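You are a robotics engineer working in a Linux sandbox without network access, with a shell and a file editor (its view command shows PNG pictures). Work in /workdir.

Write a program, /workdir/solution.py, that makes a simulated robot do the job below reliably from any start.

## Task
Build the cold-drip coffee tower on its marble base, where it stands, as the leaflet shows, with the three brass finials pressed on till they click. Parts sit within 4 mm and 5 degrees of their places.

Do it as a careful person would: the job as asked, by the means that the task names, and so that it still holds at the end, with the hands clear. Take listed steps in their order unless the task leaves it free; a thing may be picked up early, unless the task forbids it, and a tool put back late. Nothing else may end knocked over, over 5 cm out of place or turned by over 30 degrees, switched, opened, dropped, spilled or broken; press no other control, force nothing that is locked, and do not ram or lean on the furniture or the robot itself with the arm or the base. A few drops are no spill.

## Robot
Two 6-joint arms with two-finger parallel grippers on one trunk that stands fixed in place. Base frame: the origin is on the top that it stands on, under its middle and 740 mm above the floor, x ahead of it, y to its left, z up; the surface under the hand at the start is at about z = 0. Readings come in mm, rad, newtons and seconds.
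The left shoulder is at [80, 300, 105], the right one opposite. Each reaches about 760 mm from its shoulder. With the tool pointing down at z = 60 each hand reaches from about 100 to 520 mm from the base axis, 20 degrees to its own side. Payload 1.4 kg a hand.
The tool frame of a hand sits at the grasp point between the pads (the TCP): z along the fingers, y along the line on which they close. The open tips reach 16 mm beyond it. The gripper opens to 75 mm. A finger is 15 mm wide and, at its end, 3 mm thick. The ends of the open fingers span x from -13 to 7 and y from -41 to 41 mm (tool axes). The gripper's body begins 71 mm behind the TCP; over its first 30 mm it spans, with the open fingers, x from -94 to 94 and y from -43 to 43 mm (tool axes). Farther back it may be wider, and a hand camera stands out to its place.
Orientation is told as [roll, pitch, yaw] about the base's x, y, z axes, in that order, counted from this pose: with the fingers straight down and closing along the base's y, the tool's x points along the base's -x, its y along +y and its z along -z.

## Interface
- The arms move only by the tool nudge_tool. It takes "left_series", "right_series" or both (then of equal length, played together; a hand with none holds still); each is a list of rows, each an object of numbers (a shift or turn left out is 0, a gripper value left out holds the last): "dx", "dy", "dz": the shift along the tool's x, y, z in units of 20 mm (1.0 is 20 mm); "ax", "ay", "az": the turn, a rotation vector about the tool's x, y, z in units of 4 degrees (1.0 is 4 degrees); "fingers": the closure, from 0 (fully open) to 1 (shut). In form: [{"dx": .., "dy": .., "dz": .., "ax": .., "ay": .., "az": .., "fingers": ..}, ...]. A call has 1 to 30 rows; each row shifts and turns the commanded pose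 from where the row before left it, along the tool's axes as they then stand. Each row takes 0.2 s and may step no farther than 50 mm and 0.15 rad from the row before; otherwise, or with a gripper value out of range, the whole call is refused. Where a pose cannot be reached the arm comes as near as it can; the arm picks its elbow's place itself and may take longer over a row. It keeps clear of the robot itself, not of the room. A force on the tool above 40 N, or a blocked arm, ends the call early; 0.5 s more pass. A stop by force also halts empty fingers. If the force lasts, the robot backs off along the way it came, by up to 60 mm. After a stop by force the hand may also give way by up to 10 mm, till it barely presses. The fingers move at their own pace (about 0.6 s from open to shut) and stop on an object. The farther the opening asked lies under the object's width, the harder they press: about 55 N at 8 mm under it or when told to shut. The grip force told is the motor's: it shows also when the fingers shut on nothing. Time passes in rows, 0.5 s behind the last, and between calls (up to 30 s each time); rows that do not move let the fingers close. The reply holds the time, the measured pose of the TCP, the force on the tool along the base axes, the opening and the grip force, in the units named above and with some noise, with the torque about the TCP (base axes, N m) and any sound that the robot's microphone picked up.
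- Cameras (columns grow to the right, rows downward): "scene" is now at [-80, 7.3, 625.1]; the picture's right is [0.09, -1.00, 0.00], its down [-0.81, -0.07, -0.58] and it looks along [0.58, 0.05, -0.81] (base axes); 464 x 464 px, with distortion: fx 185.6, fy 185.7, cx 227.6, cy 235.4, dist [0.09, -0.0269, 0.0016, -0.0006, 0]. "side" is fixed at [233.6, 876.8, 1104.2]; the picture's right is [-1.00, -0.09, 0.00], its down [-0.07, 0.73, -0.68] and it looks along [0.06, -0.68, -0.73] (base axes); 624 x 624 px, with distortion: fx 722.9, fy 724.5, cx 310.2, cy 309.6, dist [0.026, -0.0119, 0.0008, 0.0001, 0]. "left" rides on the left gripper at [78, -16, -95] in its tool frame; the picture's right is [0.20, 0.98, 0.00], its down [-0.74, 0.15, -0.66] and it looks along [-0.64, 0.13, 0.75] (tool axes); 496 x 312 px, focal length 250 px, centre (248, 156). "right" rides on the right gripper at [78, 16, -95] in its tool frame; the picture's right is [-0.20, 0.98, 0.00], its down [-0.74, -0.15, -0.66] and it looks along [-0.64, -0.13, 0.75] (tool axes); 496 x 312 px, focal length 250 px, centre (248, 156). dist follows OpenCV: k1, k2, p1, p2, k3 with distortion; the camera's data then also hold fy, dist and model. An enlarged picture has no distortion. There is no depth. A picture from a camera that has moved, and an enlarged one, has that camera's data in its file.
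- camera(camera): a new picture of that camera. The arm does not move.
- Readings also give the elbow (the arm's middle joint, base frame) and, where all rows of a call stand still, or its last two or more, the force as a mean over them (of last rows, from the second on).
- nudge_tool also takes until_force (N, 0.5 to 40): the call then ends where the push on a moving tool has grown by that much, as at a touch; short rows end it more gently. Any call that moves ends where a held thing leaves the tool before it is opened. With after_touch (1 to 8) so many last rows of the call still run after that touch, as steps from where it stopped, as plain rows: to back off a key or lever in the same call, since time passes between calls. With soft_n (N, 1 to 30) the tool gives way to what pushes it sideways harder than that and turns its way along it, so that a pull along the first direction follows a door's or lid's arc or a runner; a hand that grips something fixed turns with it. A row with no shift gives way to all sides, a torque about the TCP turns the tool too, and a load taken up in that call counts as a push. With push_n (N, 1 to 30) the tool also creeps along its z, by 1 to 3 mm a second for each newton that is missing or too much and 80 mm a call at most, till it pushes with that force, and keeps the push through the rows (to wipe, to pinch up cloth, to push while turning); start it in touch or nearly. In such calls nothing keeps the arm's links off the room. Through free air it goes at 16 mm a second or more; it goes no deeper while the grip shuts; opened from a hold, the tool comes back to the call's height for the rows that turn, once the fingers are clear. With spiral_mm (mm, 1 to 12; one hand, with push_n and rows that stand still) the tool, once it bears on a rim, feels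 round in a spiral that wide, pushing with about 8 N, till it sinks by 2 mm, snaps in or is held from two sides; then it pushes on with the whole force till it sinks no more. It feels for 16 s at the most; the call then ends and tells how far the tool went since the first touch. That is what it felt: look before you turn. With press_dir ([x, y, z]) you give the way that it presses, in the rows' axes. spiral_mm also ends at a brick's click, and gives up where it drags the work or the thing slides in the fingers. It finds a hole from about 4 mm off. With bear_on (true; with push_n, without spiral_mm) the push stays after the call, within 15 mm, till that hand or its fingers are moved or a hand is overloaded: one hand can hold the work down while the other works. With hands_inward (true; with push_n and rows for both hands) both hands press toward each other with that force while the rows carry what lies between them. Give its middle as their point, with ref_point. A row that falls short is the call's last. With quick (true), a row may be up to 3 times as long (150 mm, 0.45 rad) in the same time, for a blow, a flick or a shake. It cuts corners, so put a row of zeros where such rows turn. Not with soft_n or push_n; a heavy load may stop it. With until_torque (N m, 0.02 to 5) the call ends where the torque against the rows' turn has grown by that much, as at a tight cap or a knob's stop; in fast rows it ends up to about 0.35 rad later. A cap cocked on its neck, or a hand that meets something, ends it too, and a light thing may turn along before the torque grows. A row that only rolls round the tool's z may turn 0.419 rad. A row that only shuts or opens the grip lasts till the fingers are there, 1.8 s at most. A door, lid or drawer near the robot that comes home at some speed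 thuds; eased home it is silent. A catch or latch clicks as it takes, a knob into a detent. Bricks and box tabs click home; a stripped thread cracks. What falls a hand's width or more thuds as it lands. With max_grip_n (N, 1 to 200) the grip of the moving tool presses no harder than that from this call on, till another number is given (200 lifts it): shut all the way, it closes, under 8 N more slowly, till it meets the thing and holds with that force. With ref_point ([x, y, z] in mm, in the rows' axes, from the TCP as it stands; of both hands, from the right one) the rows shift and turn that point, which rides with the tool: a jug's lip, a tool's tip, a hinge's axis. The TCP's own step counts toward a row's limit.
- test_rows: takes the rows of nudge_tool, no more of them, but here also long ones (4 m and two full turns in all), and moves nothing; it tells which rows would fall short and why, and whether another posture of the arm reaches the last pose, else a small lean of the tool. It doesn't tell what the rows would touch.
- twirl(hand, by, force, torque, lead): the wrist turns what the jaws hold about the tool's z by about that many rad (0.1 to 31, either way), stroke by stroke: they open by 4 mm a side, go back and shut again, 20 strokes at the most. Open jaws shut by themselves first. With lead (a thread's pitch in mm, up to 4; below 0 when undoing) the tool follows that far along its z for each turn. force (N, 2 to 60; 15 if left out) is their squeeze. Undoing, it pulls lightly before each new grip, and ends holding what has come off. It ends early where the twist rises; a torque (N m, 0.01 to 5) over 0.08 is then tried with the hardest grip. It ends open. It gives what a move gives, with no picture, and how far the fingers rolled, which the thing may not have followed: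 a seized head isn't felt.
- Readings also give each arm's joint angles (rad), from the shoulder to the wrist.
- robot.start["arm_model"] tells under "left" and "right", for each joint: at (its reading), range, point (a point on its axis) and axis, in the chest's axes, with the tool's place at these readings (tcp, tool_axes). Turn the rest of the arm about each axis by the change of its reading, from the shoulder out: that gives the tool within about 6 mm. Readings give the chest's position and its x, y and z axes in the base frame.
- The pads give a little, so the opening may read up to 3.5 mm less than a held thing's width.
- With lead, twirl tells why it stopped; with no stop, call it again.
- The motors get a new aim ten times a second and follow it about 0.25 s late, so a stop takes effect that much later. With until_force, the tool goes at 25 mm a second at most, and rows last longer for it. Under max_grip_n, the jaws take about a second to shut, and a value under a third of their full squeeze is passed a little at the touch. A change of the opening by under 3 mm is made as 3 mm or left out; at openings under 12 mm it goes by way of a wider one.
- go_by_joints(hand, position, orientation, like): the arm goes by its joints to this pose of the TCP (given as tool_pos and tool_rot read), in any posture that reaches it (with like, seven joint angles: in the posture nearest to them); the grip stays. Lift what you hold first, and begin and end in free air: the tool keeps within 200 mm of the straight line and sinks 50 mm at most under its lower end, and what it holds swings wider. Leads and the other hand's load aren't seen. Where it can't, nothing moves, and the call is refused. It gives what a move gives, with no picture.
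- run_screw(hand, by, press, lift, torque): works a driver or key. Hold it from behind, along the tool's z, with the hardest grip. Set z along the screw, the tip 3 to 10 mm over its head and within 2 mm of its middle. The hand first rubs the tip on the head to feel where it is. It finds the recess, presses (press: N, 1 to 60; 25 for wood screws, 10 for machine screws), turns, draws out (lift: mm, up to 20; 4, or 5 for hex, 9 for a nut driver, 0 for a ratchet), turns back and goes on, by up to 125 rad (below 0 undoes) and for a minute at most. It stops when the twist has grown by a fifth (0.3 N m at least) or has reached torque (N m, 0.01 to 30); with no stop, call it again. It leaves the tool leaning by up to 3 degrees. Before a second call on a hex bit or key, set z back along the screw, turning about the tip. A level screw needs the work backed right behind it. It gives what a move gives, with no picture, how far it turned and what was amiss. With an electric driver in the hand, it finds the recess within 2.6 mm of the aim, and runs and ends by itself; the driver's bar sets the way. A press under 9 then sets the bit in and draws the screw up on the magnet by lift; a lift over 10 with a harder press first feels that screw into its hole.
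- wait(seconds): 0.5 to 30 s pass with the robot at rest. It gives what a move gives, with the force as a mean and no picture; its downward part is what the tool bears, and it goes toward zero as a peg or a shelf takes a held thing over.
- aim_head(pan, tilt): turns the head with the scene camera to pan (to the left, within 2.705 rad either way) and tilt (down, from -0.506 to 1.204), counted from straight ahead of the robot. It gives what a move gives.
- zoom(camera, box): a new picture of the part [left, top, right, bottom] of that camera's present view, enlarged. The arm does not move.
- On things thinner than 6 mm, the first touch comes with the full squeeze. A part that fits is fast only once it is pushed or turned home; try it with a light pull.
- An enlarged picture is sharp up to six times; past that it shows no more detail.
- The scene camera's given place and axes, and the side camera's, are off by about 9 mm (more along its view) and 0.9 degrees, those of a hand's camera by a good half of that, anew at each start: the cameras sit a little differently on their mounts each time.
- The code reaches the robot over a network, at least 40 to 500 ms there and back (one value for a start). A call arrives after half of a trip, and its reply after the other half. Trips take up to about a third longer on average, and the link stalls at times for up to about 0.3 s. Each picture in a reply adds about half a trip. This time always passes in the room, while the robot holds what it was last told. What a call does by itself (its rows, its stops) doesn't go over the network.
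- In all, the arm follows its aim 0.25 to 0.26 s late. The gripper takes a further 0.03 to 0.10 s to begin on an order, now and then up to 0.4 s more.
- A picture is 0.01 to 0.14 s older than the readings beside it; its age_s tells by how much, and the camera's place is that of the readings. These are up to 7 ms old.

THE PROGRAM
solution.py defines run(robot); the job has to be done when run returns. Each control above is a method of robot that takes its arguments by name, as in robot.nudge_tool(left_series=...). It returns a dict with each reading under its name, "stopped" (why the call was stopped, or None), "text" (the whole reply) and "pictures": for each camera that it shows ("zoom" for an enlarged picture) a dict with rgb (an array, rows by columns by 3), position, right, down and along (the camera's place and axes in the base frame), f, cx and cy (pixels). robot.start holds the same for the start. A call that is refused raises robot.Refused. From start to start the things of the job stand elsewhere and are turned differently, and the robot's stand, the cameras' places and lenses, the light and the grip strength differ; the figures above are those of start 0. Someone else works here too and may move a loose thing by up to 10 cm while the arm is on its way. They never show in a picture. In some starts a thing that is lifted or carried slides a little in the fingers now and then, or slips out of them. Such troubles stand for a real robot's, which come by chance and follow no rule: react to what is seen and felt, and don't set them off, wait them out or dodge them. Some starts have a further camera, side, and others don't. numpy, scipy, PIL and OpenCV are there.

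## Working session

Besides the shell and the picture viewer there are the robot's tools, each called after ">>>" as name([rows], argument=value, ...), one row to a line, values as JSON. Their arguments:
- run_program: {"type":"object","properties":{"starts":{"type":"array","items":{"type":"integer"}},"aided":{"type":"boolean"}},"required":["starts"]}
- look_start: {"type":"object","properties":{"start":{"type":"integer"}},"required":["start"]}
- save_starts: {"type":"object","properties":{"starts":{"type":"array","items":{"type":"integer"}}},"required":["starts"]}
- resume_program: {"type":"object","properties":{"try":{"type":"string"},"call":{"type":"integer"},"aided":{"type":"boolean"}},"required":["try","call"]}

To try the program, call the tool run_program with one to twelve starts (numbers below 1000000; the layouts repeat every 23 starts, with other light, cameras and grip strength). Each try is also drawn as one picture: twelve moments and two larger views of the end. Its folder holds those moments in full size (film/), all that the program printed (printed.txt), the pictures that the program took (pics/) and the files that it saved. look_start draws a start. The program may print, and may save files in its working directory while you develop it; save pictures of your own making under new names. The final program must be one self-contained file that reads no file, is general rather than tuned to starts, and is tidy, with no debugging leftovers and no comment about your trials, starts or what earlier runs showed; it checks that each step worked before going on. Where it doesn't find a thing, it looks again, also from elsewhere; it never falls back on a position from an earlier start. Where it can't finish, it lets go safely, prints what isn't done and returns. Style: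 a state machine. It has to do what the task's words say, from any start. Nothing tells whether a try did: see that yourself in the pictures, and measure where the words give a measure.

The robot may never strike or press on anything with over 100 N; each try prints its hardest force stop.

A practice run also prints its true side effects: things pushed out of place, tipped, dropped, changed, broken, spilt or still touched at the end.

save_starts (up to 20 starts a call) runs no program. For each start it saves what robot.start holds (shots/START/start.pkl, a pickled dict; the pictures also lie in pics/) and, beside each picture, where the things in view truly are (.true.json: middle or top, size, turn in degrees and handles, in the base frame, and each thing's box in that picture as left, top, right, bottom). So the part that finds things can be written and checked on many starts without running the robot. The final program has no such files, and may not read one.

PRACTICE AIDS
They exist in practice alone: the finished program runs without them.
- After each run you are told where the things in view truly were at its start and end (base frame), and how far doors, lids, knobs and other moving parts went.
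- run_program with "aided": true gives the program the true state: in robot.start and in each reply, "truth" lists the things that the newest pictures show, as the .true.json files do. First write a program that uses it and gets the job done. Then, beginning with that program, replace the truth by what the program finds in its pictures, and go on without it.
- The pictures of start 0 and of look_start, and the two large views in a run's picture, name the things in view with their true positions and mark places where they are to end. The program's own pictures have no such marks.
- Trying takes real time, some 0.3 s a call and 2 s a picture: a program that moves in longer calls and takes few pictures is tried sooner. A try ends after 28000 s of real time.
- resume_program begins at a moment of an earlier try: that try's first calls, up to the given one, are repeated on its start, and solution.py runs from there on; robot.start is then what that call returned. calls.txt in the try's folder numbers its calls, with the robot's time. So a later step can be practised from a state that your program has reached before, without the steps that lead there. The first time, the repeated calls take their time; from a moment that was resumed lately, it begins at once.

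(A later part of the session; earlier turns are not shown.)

```bash
cd /workdir; cat > survey2.py <<'E'
import pickle,json,glob,os,numpy as np
nom={'long post':[(-52,142),(2,142),(56,142)],'short post':[(-52,-142),(2,-142),(56,-142)],'round shelf':[(0,272),(0,-272)],'carafe':[(148,160)],'brew cup':[(148,255)],'water tank':[(148,-160)],'drip screen':[(148,-338)]}
for s in sorted(int(x) for x in os.listdir('shots')):
    if not os.path.exists(f'shots/{s}/start.pkl'): continue
    d=pickle.load(open(f'shots/{s}/start.pkl','rb'))
    th={}
    for f in glob.glob(f'shots/{s}/pics/*.true.json'):
        for t in json.load(open(f))['things']:
            th[(t['name'],tuple(t['centre']))]=t
    sp=np.array([t['centre'] for t in th.values() if t['name']=='short post'])
    o=np.median(sp,0)[:2]-[2,-142]
    print('=====',s,'origin',o,'head',d.get('head pan, tilt'),len(th), '|',' '.join(f"{c} {p['position'].round()} f{p['f']:.0f} {p['rgb'].shape[0]}" for c,p in d['pictures'].items() if c in('scene','side')))
    for k in sorted(th):
        t=th[k]; r=np.array(t['centre'][:2])-o
        if k[0] in nom and min(np.hypot(*(r-n)) for n in nom[k[0]])<1.5 and t['tilt']==0: continue
        print('     ',k[0],t['centre'],'rel',r,t['yaw'],t['tilt'],t['foot_top_z'])
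E
python3 survey2.py
```

```text
===== 0 origin [360.  50.] head [0.091, 0.948] 16 | scene [-80.   7. 625.] f186 464 side [ 234.  877. 1104.] f723 624
      brass finial [237.0, 236.0, 11.0] rel [-123.  186.] 116.0 84 [-1.0, 23.0]
      brass finial [242.0, 112.0, 11.0] rel [-118.   62.] 6.0 84 [-1.0, 23.0]
      filter disc [494.0, 381.0, 32.0] rel [134. 331.] -47.0 0 [8.0, 56.0]
      tank lid [632.0, -222.0, 17.0] rel [ 272. -272.] 76.0 0 [0.0, 33.0]
===== 1 origin [360. -50.] head None 16 | scene [ 434.  390. 1045.] f351 464 side [-300.  541.  472.] f590 624
      brass finial [226.0, 83.0, 11.0] rel [-134.  133.] -128.0 84 [-1.0, 23.0]
      brass finial [252.0, -66.0, 11.0] rel [-108.  -16.] 20.0 84 [-1.0, 23.0]
      carafe [501.0, 97.0, 54.0] rel [141. 147.] -80.0 0 [8.0, 100.0]
      filter disc [513.0, 329.0, 30.0] rel [153. 379.] 81.0 23 [-2.0, 63.0]
      tank lid [636.0, -363.0, 17.0] rel [ 276. -313.] 141.0 0 [0.0, 33.0]
===== 2 origin [360.   0.] head None 16 | scene [ 431.  466. 1013.] f359 464 side [-265. -993.  535.] f471 624
      brass finial [206.0, 136.0, 11.0] rel [-154.  136.] -160.0 84 [-1.0, 23.0]
      brass finial [231.0, 50.0, 11.0] rel [-129.   50.] -172.0 84 [-1.0, 23.0]
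      filter disc [501.0, 368.0, 32.0] rel [141. 368.] -177.0 0 [8.0, 56.0]
      tank lid [546.0, -244.0, 25.0] rel [ 186. -244.] 28.0 0 [8.0, 41.0]
===== 3 origin [360.   0.] head None 16 | scene [ 391. 1302. 1159.] f620 464 side [ -49. -208. 1148.] f488 624
      brass finial [236.0, 131.0, 11.0] rel [-124.  131.] -71.0 84 [-1.0, 23.0]
      brass finial [242.0, 67.0, 11.0] rel [-118.   67.] 179.0 84 [-1.0, 23.0]
      brew cup [504.0, 334.0, 53.0] rel [144. 334.] 17.0 0 [8.0, 98.0]
      carafe [486.0, 168.0, 54.0] rel [126. 168.] -180.0 0 [8.0, 100.0]
      drip screen [486.0, -333.0, 19.0] rel [ 126. -333.] -85.0 0 [8.0, 30.0]
      filter disc [572.0, 52.0, 29.0] rel [212.  52.] -91.0 15 [-1.0, 58.0]
      tank lid [532.0, -243.0, 25.0] rel [ 172. -243.] 109.0 0 [8.0, 41.0]
===== 4 origin [310. 100.] head None 16 | scene [-126. 1046. 1543.] f620 464 side [ -38. -704.  980.] f516 624
      brass finial [183.0, 115.0, 11.0] rel [-127.   15.] -55.0 84 [-1.0, 23.0]
      brass finial [206.0, 270.0, 11.0] rel [-104.  170.] 10.0 84 [-1.0, 23.0]
      filter disc [480.0, 457.0, 32.0] rel [170. 357.] -29.0 0 [8.0, 56.0]
      long post [324.0, 234.0, 79.0] rel [ 14. 134.] -89.0 13 [7.0, 151.0]
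      tank lid [480.0, -143.0, 25.0] rel [ 170. -243.] 24.0 0 [8.0, 41.0]
===== 5 origin [360.   0.] head None 16 | scene [ 370.  527. 1001.] f356 464 side [-968.  881.  911.] f834 624
      brass finial [241.0, 85.0, 11.0] rel [-119.   85.] 52.0 84 [-1.0, 23.0]
      brass finial [265.0, 3.0, 11.0] rel [-95.   3.] 169.0 84 [-6.0, 27.0]
      filter disc [568.0, 378.0, 29.0] rel [208. 378.] -139.0 16 [-2.0, 60.0]
      tank lid [535.0, -248.0, 25.0] rel [ 175. -248.] -159.0 0 [8.0, 41.0]
===== 6 origin [360.   0.] head None 16 | scene [ 497. 1197. 1328.] f620 464 side [ -32. -291. 1172.] f463 624
      brass finial [250.0, 24.0, 11.0] rel [-110.   24.] 39.0 84 [-1.0, 23.0]
      brass finial [301.0, 56.0, 21.0] rel [-59.  56.] 90.0 0 [8.0, 35.0]
      filter disc [504.0, 365.0, 32.0] rel [144. 365.] 6.0 0 [8.0, 56.0]
      round shelf [357.0, -273.0, 25.0] rel [  -3. -273.] -91.0 0 [20.0, 30.0]
      tank lid [574.0, -236.0, 21.0] rel [ 214. -236.] 169.0 13 [-3.0, 45.0]
      water tank [479.0, -265.0, 36.0] rel [ 119. -265.] -16.0 90 [2.0, 70.0]
===== 7 origin [360.   0.] head None 16 | scene [ 417. 1316. 1168.] f620 464 side [  -3. -152. 1179.] f519 624
      brass finial [224.0, 183.0, 11.0] rel [-136.  183.] -13.0 84 [-1.0, 23.0]
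      brass finial [239.0, 2.0, 11.0] rel [-121.    2.] -175.0 84 [-1.0, 23.0]
      brew cup [564.0, 65.0, 45.0] rel [204.  65.] 171.0 0 [0.0, 90.0]
      filter disc [552.0, 342.0, 32.0] rel [192. 342.] -60.0 0 [8.0, 56.0]
      tank lid [494.0, -253.0, 25.0] rel [ 134. -253.] 25.0 0 [8.0, 41.0]
===== 8 origin [360. -50.] head None 16 | scene [-283. -824.  796.] f338 464 side [582. 409. 982.] f538 624
      brass finial [187.0, 88.0, 11.0] rel [-173.  138.] 132.0 84 [-1.0, 23.0]
      brass finial [253.0, 69.0, 11.0] rel [-107.  119.] -165.0 84 [-1.0, 23.0]
      filter disc [488.0, 317.0, 32.0] rel [128. 367.] 42.0 0 [8.0, 56.0]
      tank lid [541.0, -303.0, 25.0] rel [ 181. -253.] 143.0 0 [8.0, 41.0]
===== 10 origin [360.   0.] head None 16 | scene [ 345.  494. 1011.] f358 464 side [-381.  565.  493.] f618 624
      brass finial [192.0, 167.0, 11.0] rel [-168.  167.] 60.0 84 [-1.0, 23.0]
      brass finial [236.0, 12.0, 11.0] rel [-124.   12.] 68.0 84 [-1.0, 23.0]
      drip screen [538.0, -336.0, 19.0] rel [ 178. -336.] 93.0 0 [8.0, 30.0]
      filter disc [532.0, 368.0, 32.0] rel [172. 368.] -125.0 0 [8.0, 56.0]
      tank lid [508.0, -249.0, 25.0] rel [ 148. -249.] -90.0 0 [8.0, 41.0]
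===== 11 origin [360.   0.] head None 16 | scene [ -64. -775.  915.] f354 464 side [532. 528. 914.] f524 624
      brass finial [230.0, 159.0, 11.0] rel [-130.  159.] -72.0 84 [-1.0, 23.0]
      brass finial [234.0, -21.0, 11.0] rel [-126.  -21.] -87.0 84 [-1.0, 23.0]
      drip screen [518.0, -329.0, 19.0] rel [ 158. -329.] 171.0 0 [8.0, 30.0]
      filter disc [483.0, 357.0, 32.0] rel [123. 357.] -6.0 0 [8.0, 56.0]
      tank lid [638.0, -249.0, 17.0] rel [ 278. -249.] 84.0 0 [0.0, 33.0]
===== 12 origin [360.   0.] head None 16 | scene [ 471.  438. 1000.] f364 464 side [   6. -153. 1160.] f462 624
      brass finial [236.0, 44.0, 11.0] rel [-124.   44.] -99.0 84 [-1.0, 23.0]
      brass finial [243.0, 95.0, 11.0] rel [-117.   95.] 133.0 84 [-1.0, 23.0]
      filter disc [538.0, 334.0, 32.0] rel [178. 334.] -123.0 0 [8.0, 56.0]
      tank lid [634.0, -235.0, 17.0] rel [ 274. -235.] 174.0 0 [0.0, 33.0]
===== 13 origin [360.  50.] head None 16 | scene [ 525. -411. 1176.] f294 464 side [-414. -958.  991.] f630 624
      brass finial [223.0, 226.0, 11.0] rel [-137.  176.] -63.0 84 [-1.0, 23.0]
      brass finial [241.0, 167.0, 11.0] rel [-119.  117.] -21.0 84 [-1.0, 23.0]
      filter disc [498.0, 412.0, 32.0] rel [138. 362.] 72.0 0 [8.0, 56.0]
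      tank lid [627.0, -211.0, 17.0] rel [ 267. -261.] 12.0 0 [0.0, 33.0]
===== 14 origin [360.   0.] head None 16 | scene [  35. -872.  908.] f404 464 side [-232.  463. 1247.] f815 624
      brass finial [230.0, 219.0, 11.0] rel [-130.  219.] -157.0 84 [-1.0, 23.0]
      brass finial [252.0, 62.0, 11.0] rel [-108.   62.] -59.0 84 [-1.0, 23.0]
      drip screen [499.0, -298.0, 19.0] rel [ 139. -298.] 0.0 0 [8.0, 30.0]
      filter disc [508.0, 338.0, 32.0] rel [148. 338.] -90.0 0 [8.0, 56.0]
      tank lid [628.0, -233.0, 17.0] rel [ 268. -233.] -88.0 0 [0.0, 33.0]
===== 15 origin [360.  50.] head None 16 | scene [ 241. 1060. 1545.] f620 464 side [-247. -916.  595.] f482 624
      brass finial [231.0, 278.0, 11.0] rel [-129.  228.] 129.0 84 [-1.0, 23.0]
      brass finial [267.0, 165.0, 13.0] rel [-93. 115.] 135.0 180 [0.0, 27.0]
      carafe [512.0, 192.0, 54.0] rel [152. 142.] 165.0 0 [8.0, 100.0]
      drip screen [489.0, -282.0, 19.0] rel [ 129. -332.] 10.0 0 [8.0, 30.0]
      filter disc [530.0, 417.0, 32.0] rel [170. 367.] -163.0 0 [8.0, 56.0]
      tank lid [550.0, -195.0, 25.0] rel [ 190. -245.] -105.0 0 [8.0, 41.0]
===== 16 origin [360.   0.] head None 16 | scene [-154.  184. 1042.] f409 464 side [ 560.  584. 1325.] f673 624
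      brass finial [241.0, 44.0, 11.0] rel [-119.   44.] -4.0 84 [-1.0, 23.0]
      brass finial [242.0, 118.0, 11.0] rel [-118.  118.] 113.0 84 [-1.0, 23.0]
      filter disc [554.0, 328.0, 32.0] rel [194. 328.] -116.0 0 [8.0, 56.0]
      tank lid [550.0, -252.0, 25.0] rel [ 190. -252.] 125.0 0 [8.0, 41.0]
===== 17 origin [360.   0.] head None 16 | scene [ 555.  595. 1322.] f508 464 side [-153. -826.  811.] f464 624
      brass finial [240.0, 61.0, 11.0] rel [-120.   61.] 9.0 84 [-1.0, 23.0]
      brass finial [270.0, 140.0, 11.0] rel [-90. 140.] 162.0 84 [-4.0, 25.0]
      filter disc [489.0, 363.0, 32.0] rel [129. 363.] -155.0 0 [8.0, 56.0]
      tank lid [604.0, -275.0, 17.0] rel [ 244. -275.] 81.0 0 [0.0, 33.0]
===== 18 origin [310. 100.] head None 16 | scene [-399. -866. 1094.] f478 464 side [ 262. 1092. 1541.] f834 624
      brass finial [180.0, 208.0, 11.0] rel [-130.  108.] -153.0 84 [-1.0, 23.0]
      brass finial [185.0, 168.0, 11.0] rel [-125.   68.] 17.0 85 [-3.0, 25.0]
      drip screen [456.0, -182.0, 19.0] rel [ 146. -282.] -178.0 0 [8.0, 30.0]
      filter disc [472.0, 456.0, 32.0] rel [162. 356.] -124.0 0 [8.0, 56.0]
      long post [324.0, 234.0, 79.0] rel [ 14. 134.] -89.0 13 [7.0, 151.0]
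      tank lid [580.0, -151.0, 17.0] rel [ 270. -251.] 132.0 0 [0.0, 33.0]
===== 19 origin [360.   0.] head None 16 | scene [ 399. -960.  926.] f358 464 side [-309. -953.  596.] f462 624
      brass finial [224.0, 158.0, 11.0] rel [-136.  158.] -40.0 84 [-1.0, 23.0]
      brass finial [227.0, 81.0, 11.0] rel [-133.   81.] 64.0 84 [-1.0, 23.0]
      filter disc [485.0, 379.0, 30.0] rel [125. 379.] 81.0 23 [-2.0, 63.0]
      tank lid [538.0, -241.0, 25.0] rel [ 178. -241.] 64.0 0 [8.0, 41.0]
===== 20 origin [360.   0.] head None 16 | scene [  77. -883.  937.] f405 464 side [594. 486. 936.] f527 624
      brass finial [192.0, 80.0, 11.0] rel [-168.   80.] 162.0 84 [-6.0, 27.0]
      brass finial [209.0, 143.0, 11.0] rel [-151.  143.] 96.0 84 [-1.0, 23.0]
      filter disc [534.0, 339.0, 32.0] rel [174. 339.] 171.0 0 [8.0, 56.0]
      tank lid [575.0, -255.0, 21.0] rel [ 215. -255.] 167.0 12 [-3.0, 44.0]
===== 21 origin [310. 100.] head [0.183, 0.852] 16 | scene [-75.  16. 633.] f187 464 side [ 239.  988. 1141.] f834 624
      brass finial [200.0, 225.0, 11.0] rel [-110.  125.] 30.0 84 [-1.0, 23.0]
      brass finial [240.0, 124.0, 19.0] rel [-70.  24.] -41.0 84 [4.0, 33.0]
      brew cup [511.0, 394.0, 45.0] rel [201. 294.] -155.0 0 [0.0, 90.0]
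      filter disc [498.0, 486.0, 29.0] rel [188. 386.] -147.0 15 [-3.0, 60.0]
      long post [324.0, 234.0, 79.0] rel [ 14. 134.] -89.0 13 [7.0, 151.0]
      tank lid [457.0, -149.0, 25.0] rel [ 147. -249.] -90.0 0 [8.0, 41.0]
===== 22 origin [360.  50.] head None 16 | scene [575. 691. 836.] f397 464 side [-171. -246. 1527.] f672 624
      brass finial [205.0, 183.0, 11.0] rel [-155.  133.] -178.0 84 [-1.0, 23.0]
      brass finial [251.0, 152.0, 11.0] rel [-109.  102.] -70.0 84 [-1.0, 23.0]
      filter disc [540.0, 430.0, 30.0] rel [180. 380.] -83.0 21 [-2.0, 62.0]
      tank lid [508.0, -199.0, 25.0] rel [ 148. -249.] -90.0 0 [8.0, 41.0]
===== 23 origin [360.  50.] head None 16 | scene [-206. -842.  726.] f331 464 side [ 249. 1124. 1429.] f834 624
      brass finial [237.0, 236.0, 11.0] rel [-123.  186.] 116.0 84 [-1.0, 23.0]
      brass finial [242.0, 112.0, 11.0] rel [-118.   62.] 6.0 84 [-1.0, 23.0]
      filter disc [494.0, 381.0, 32.0] rel [134. 331.] -47.0 0 [8.0, 56.0]
      tank lid [632.0, -222.0, 17.0] rel [ 272. -272.] 76.0 0 [0.0, 33.0]
===== 24 origin [360. -50.] head None 16 | scene [-402. -997. 1077.] f462 464 side [-165.  308.  928.] f622 624
      brass finial [226.0, 83.0, 11.0] rel [-134.  133.] -128.0 84 [-1.0, 23.0]
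      brass finial [252.0, -66.0, 11.0] rel [-108.  -16.] 20.0 84 [-1.0, 23.0]
      carafe [501.0, 97.0, 54.0] rel [141. 147.] -80.0 0 [8.0, 100.0]
      filter disc [513.0, 329.0, 30.0] rel [153. 379.] 81.0 23 [-2.0, 63.0]
      tank lid [636.0, -363.0, 17.0] rel [ 276. -313.] 141.0 0 [0.0, 33.0]
===== 32 origin [310. 100.] head [0.279, 1.04] 16 | scene [-89.  20. 618.] f187 464 side [  90.  865. 1207.] f728 624
      brass finial [139.0, 282.0, 11.0] rel [-171.  182.] -65.0 84 [-1.0, 23.0]
      brass finial [192.0, 231.0, 11.0] rel [-118.  131.] 38.0 84 [-1.0, 23.0]
      drip screen [571.0, -182.0, 11.0] rel [ 261. -282.] -23.0 0 [0.0, 22.0]
      filter disc [459.0, 479.0, 30.0] rel [149. 379.] -96.0 22 [-2.0, 62.0]
      long post [253.0, 230.0, 79.0] rel [-57. 130.] -91.0 11 [7.0, 151.0]
      long post [324.0, 234.0, 79.0] rel [ 14. 134.] -89.0 13 [7.0, 151.0]
      tank lid [461.0, -229.0, 25.0] rel [ 151. -329.] -9.0 0 [8.0, 41.0]
```

```bash
cd /workdir; cat > mont.py <<'E'
import sys,cv2,numpy as np
def montage(files,out,cols=3,w=600,labels=None):
    ims=[]
    for i,f in enumerate(files):
        im=cv2.imread(f) if isinstance(f,str) else f
        s=w/im.shape[1]; im=cv2.resize(im,None,fx=s,fy=s,interpolation=cv2.INTER_CUBIC if s>1 else cv2.INTER_AREA)
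        lab=labels[i] if labels else (f[-32:] if isinstance(f,str) else str(i))
        cv2.putText(im,lab,(4,14),0,0.45,(0,255,255),1)
        ims.append(im)
    h=max(i.shape[0] for i in ims)
    rows=(len(ims)+cols-1)//cols
    M=np.zeros((rows*h,cols*w,3),np.uint8)
    for k,im in enumerate(ims):
        M[k//cols*h:k//cols*h+im.shape[0],k%cols*w:k%cols*w+im.shape[1]]=im[:, :w]
    cv2.imwrite(out,M)
if __name__=='__main__':
    montage(sys.argv[4:],sys.argv[1],int(sys.argv[2]),int(sys.argv[3]))
E
mkdir -p v; python3 mont.py v/a.png 3 600 shots/{2,3,4,6,21,32}/pics/000_side.png;  python3 mont.py v/b.png 4 464 shots/{2,3,4,6,7,8,11,13,14,15,16,18}/pics/000_scene.png
```

```text
(no output)
```

View /workdir/v/a.png

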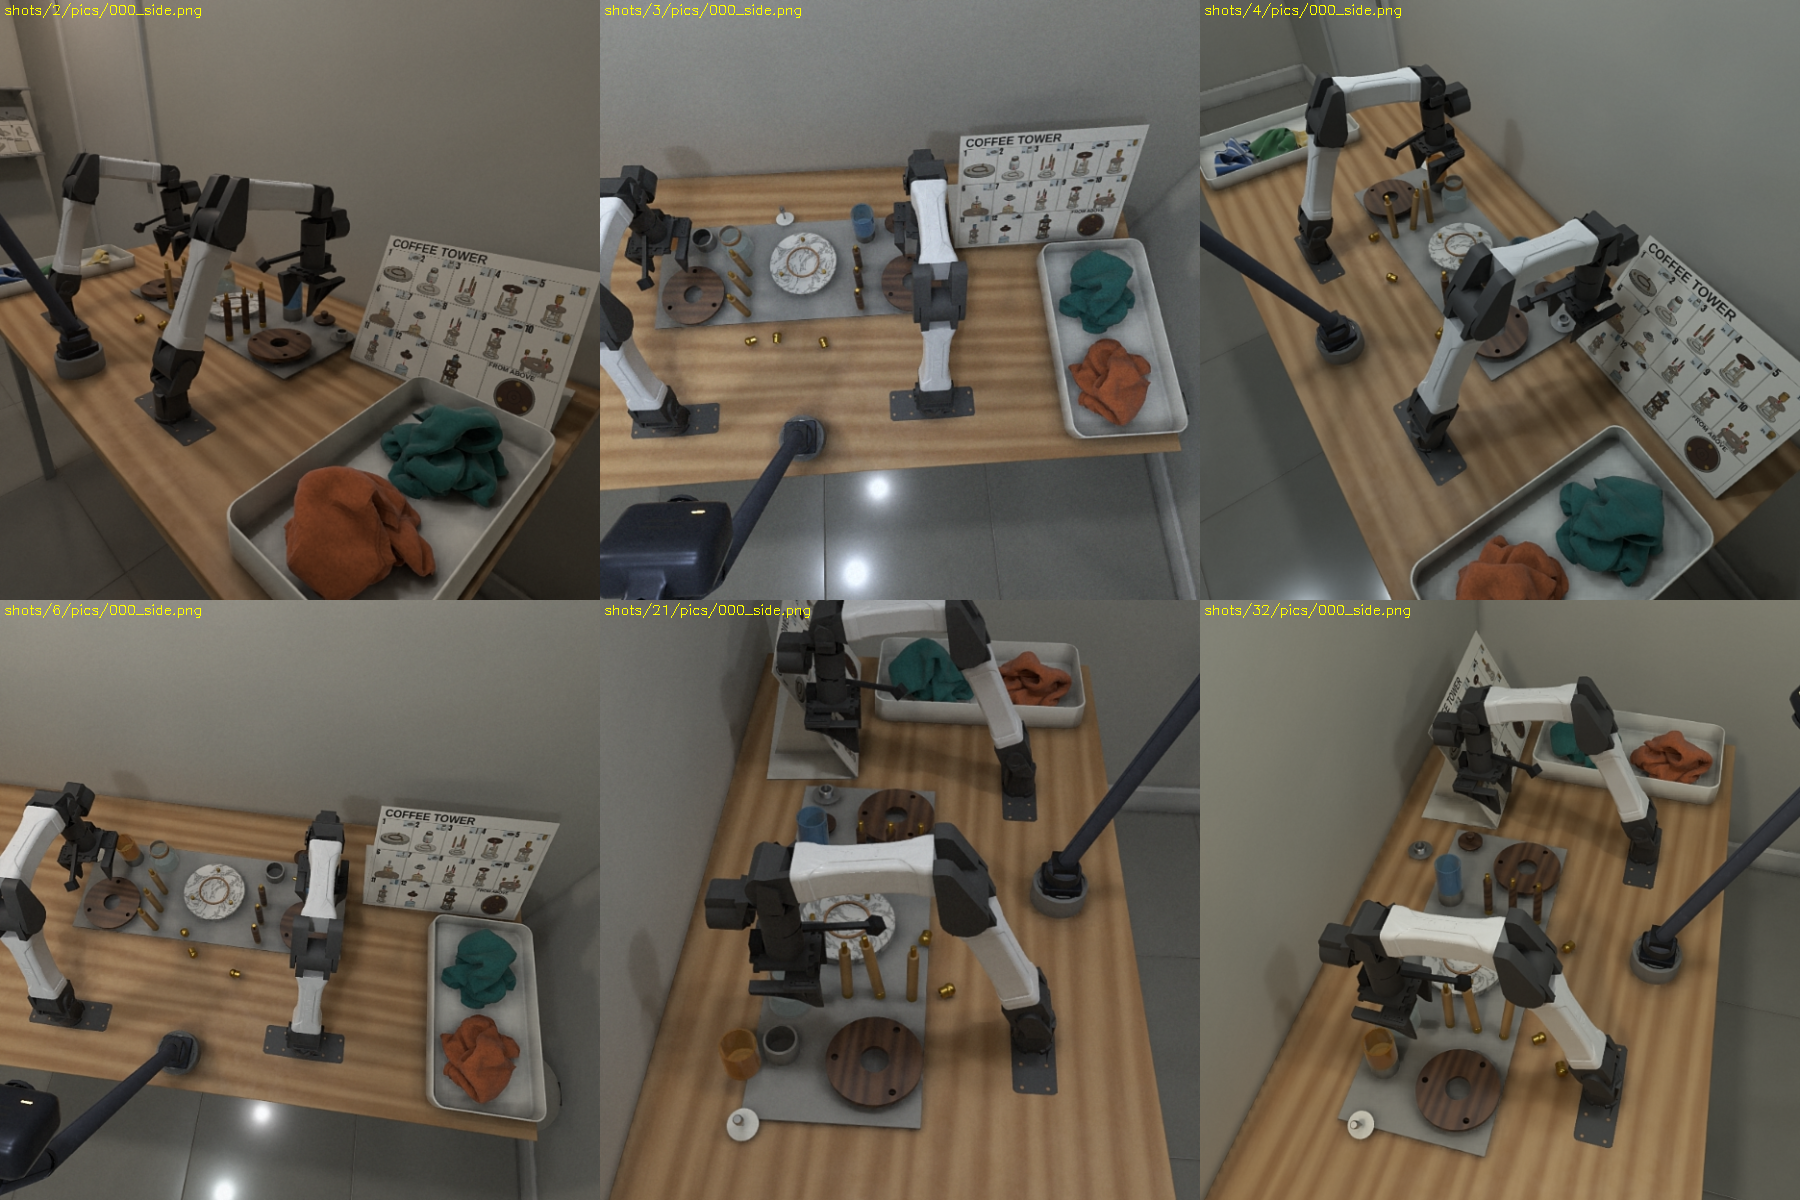

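View /workdir/v/b.png

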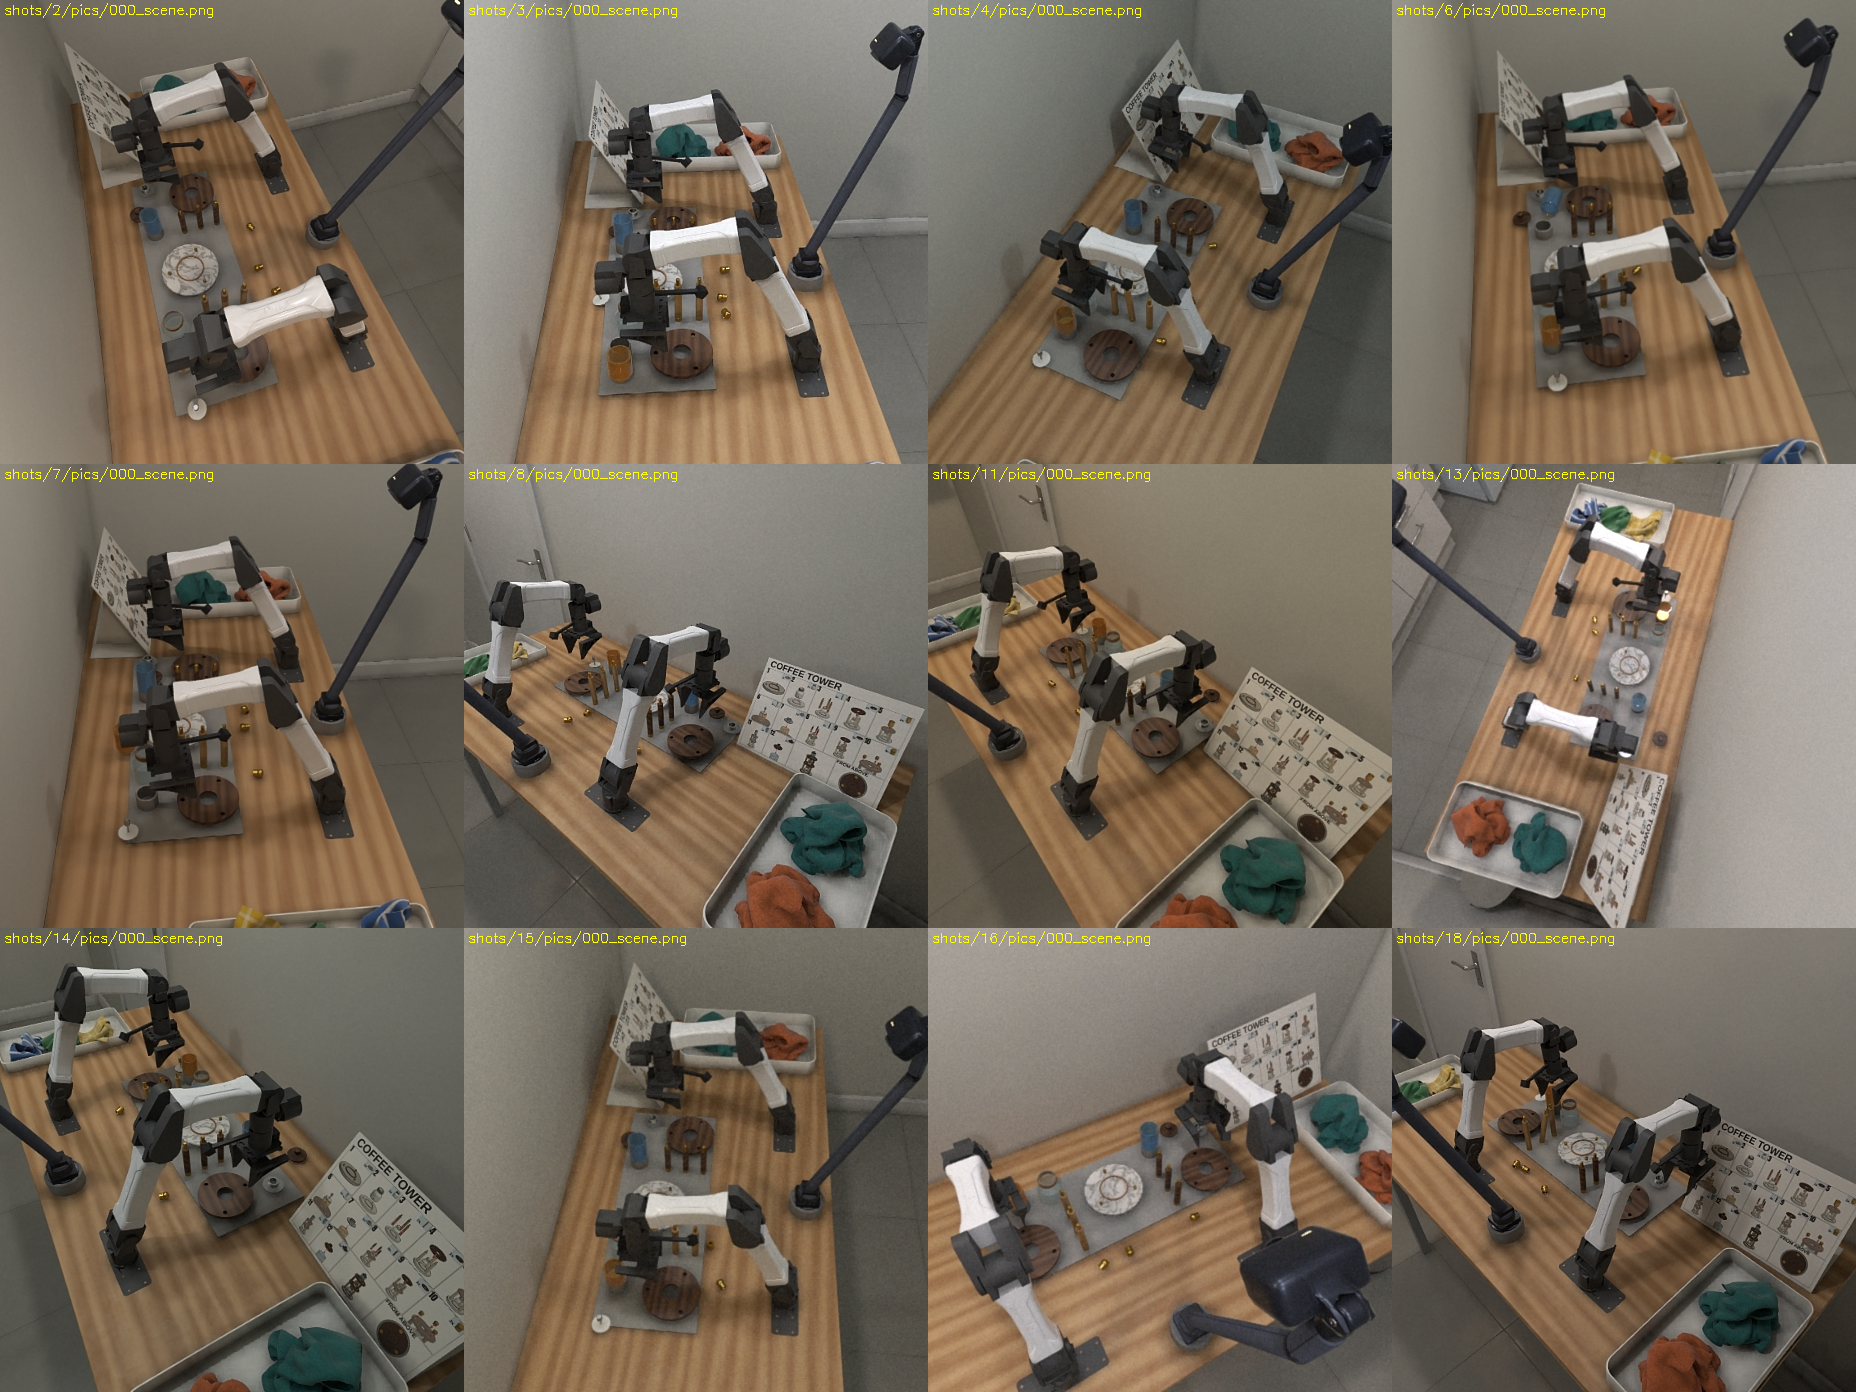

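```bash
cd /workdir; cat > solution.py <<'E'
import numpy as np, cv2
def run(robot):
    def z(cam,box,name):
        r=robot.zoom(camera=cam,box=box)
        p=r['pictures']['zoom']
        print(name,p['rgb'].shape,p['f'],p['cx'],p['cy'],p['along'],r.get('time'),list(r.keys()))
    # leaflet in start 2 side
    z('side',[360,235,624,499],'all')
    for j,(y0) in enumerate([250,310,360]):
        for i,x0 in enumerate([370,450,520]):
            z('side',[x0,y0,x0+104,y0+104],f'l{j}{i}')
E
```

```text
(no output)
```

>>> run_program(starts=[2])

```text
start 2: the program ran to its end; ended at 4 s after 10 calls; force stops 0; side effects: none; picture: runs/004_start2/film.png
truly, at the start (base frame, mm): long post middle [308.0, 142.0, 79.0], turned -90.0 degrees; short post middle [308.0, -142.0, 71.0], turned -90.0 degrees; long post middle [362.0, 142.0, 79.0], turned -90.0 degrees; short post middle [362.0, -142.0, 71.0], turned -90.0 degrees; long post middle [416.0, 142.0, 79.0], turned -90.0 degrees; short post middle [416.0, -142.0, 71.0], turned -90.0 degrees; round shelf middle [360.0, 272.0, 25.0], turned -90.0 degrees; round shelf middle [360.0, -272.0, 25.0], turned -90.0 degrees; carafe middle [508.0, 160.0, 54.0], turned -90.0 degrees; brew cup middle [508.0, 255.0, 59.0], turned -90.0 degrees; water tank middle [508.0, -160.0, 68.0], turned -90.0 degrees; filter disc middle [501.0, 368.0, 32.0], turned -177.0 degrees; drip screen middle [508.0, -338.0, 19.0], turned -90.0 degrees; tank lid middle [546.0, -244.0, 25.0], turned 28.0 degrees; brass finial middle [206.0, 136.0, 11.0], turned -160.0 degrees; brass finial middle [231.0, 50.0, 11.0], turned -172.0 degrees
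truly, at the end (base frame, mm): long post middle [308.0, 142.0, 79.0], turned -90.0 degrees; short post middle [308.0, -142.0, 71.0], turned -90.0 degrees; long post middle [362.0, 142.0, 79.0], turned -90.0 degrees; short post middle [362.0, -142.0, 71.0], turned -90.0 degrees; long post middle [416.0, 142.0, 79.0], turned -90.0 degrees; short post middle [416.0, -142.0, 71.0], turned -90.0 degrees; round shelf middle [360.0, 272.0, 25.0], turned -90.0 degrees; round shelf middle [360.0, -272.0, 25.0], turned -90.0 degrees; carafe middle [508.0, 160.0, 54.0], turned -90.0 degrees; brew cup middle [508.0, 255.0, 59.0], turned -90.0 degrees; water tank middle [508.0, -160.0, 68.0], turned -90.0 degrees; filter disc middle [501.0, 368.0, 32.0], turned -177.0 degrees; drip screen middle [508.0, -338.0, 19.0], turned -90.0 degrees; tank lid middle [546.0, -244.0, 25.0], turned 28.0 degrees; brass finial middle [206.0, 136.0, 11.0], turned -160.0 degrees; brass finial middle [231.0, 50.0, 11.0], turned -172.0 degrees
all (624, 624, 3) 1120.6 -116.7 176.8 [ 0.6405  0.6696 -0.3761] None ['stopped', 'text', '2.38 times; it has an f, cx and cy of its own', 'pictures']
l00 (624, 624, 3) 2835.5 -359.1 357.7 [ 0.6405  0.6696 -0.3761] None ['stopped', 'text', '6.02 times; it has an f, cx and cy of its own', 'pictures']
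l01 (624, 624, 3) 2839.9 -838.1 357.7 [ 0.6405  0.6696 -0.3761] None ['stopped', 'text', '6.03 times; it has an f, cx and cy of its own', 'pictures']
l02 (624, 624, 3) 2848.7 -1258.4 357.9 [ 0.6405  0.6696 -0.3761] None ['stopped', 'text', '6.04 times; it has an f, cx and cy of its own', 'pictures']
l10 (624, 624, 3) 2837.7 -359.4 -2.0 [ 0.6405  0.6696 -0.3761] None ['stopped', 'text', '6.02 times; it has an f, cx and cy of its own', 'pictures']
l11 (624, 624, 3) 2844.3 -839.4 -2.0 [ 0.6405  0.6696 -0.3761] None ['stopped', 'text', '6.04 times; it has an f, cx and cy of its own', 'pictures']
l12 (624, 624, 3) 2848.7 -1258.0 -1.5 [ 0.6405  0.6696 -0.3761] None ['stopped', 'text', '6.04 times; it has an f, cx and cy of its own', 'pictures']
l20 (624, 624, 3) 2835.5 -358.4 -300.3 [ 0.6405  0.6696 -0.3761] None ['stopped', 'text', '6.02 times; it has an f, cx and cy of its own', 'pictures']
l21 (624, 624, 3) 2844.3 -838.7 -300.8 [ 0.6405  0.6696 -0.3761] None ['stopped', 'text', '6.04 times; it has an f, cx and cy of its own', 'pictures']
l22 (624, 624, 3) 2850.9 -1258.0 -300.6 [ 0.6405  0.6696 -0.3761] None ['stopped', 'text', '6.05 times; it has an f, cx and cy of its own', 'pictures']
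```

```bash
cd /workdir; ls runs/004_start2 runs/004_start2/*/; cat runs/004_start2/calls.txt | head; python3 mont.py v/a.png 3 624 runs/004_start2/pics/00[2-9]_zoom.png runs/004_start2/pics/010_zoom.png
```

```text
runs/004_start2:
calls.txt
film
film.png
pics
printed.txt
solution.py

runs/004_start2/film/:
00_0s.png
01_0s.png
02_0s.png
03_0s.png
04_0s.png
05_0s.png
06_4s.png
07_4s.png
08_4s.png
09_4s.png
10_4s.png
11_4s.png

runs/004_start2/pics/:
000_left.json
000_left.png
000_right.json
000_right.png
000_scene.json
000_scene.png
000_side.json
000_side.png
001_zoom.json
001_zoom.png
002_zoom.json
002_zoom.png
003_zoom.json
003_zoom.png
004_zoom.json
004_zoom.png
005_zoom.json
005_zoom.png
006_zoom.json
006_zoom.png
007_zoom.json
007_zoom.png
008_zoom.json
008_zoom.png
009_zoom.json
009_zoom.png
010_zoom.json
010_zoom.png
1 0.2 s zoom
2 0.5 s zoom
3 0.9 s zoom
4 1.2 s zoom
5 1.6 s zoom
6 2.0 s zoom
7 2.3 s zoom
8 2.7 s zoom
9 3.0 s zoom
10 3.4 s zoom
```

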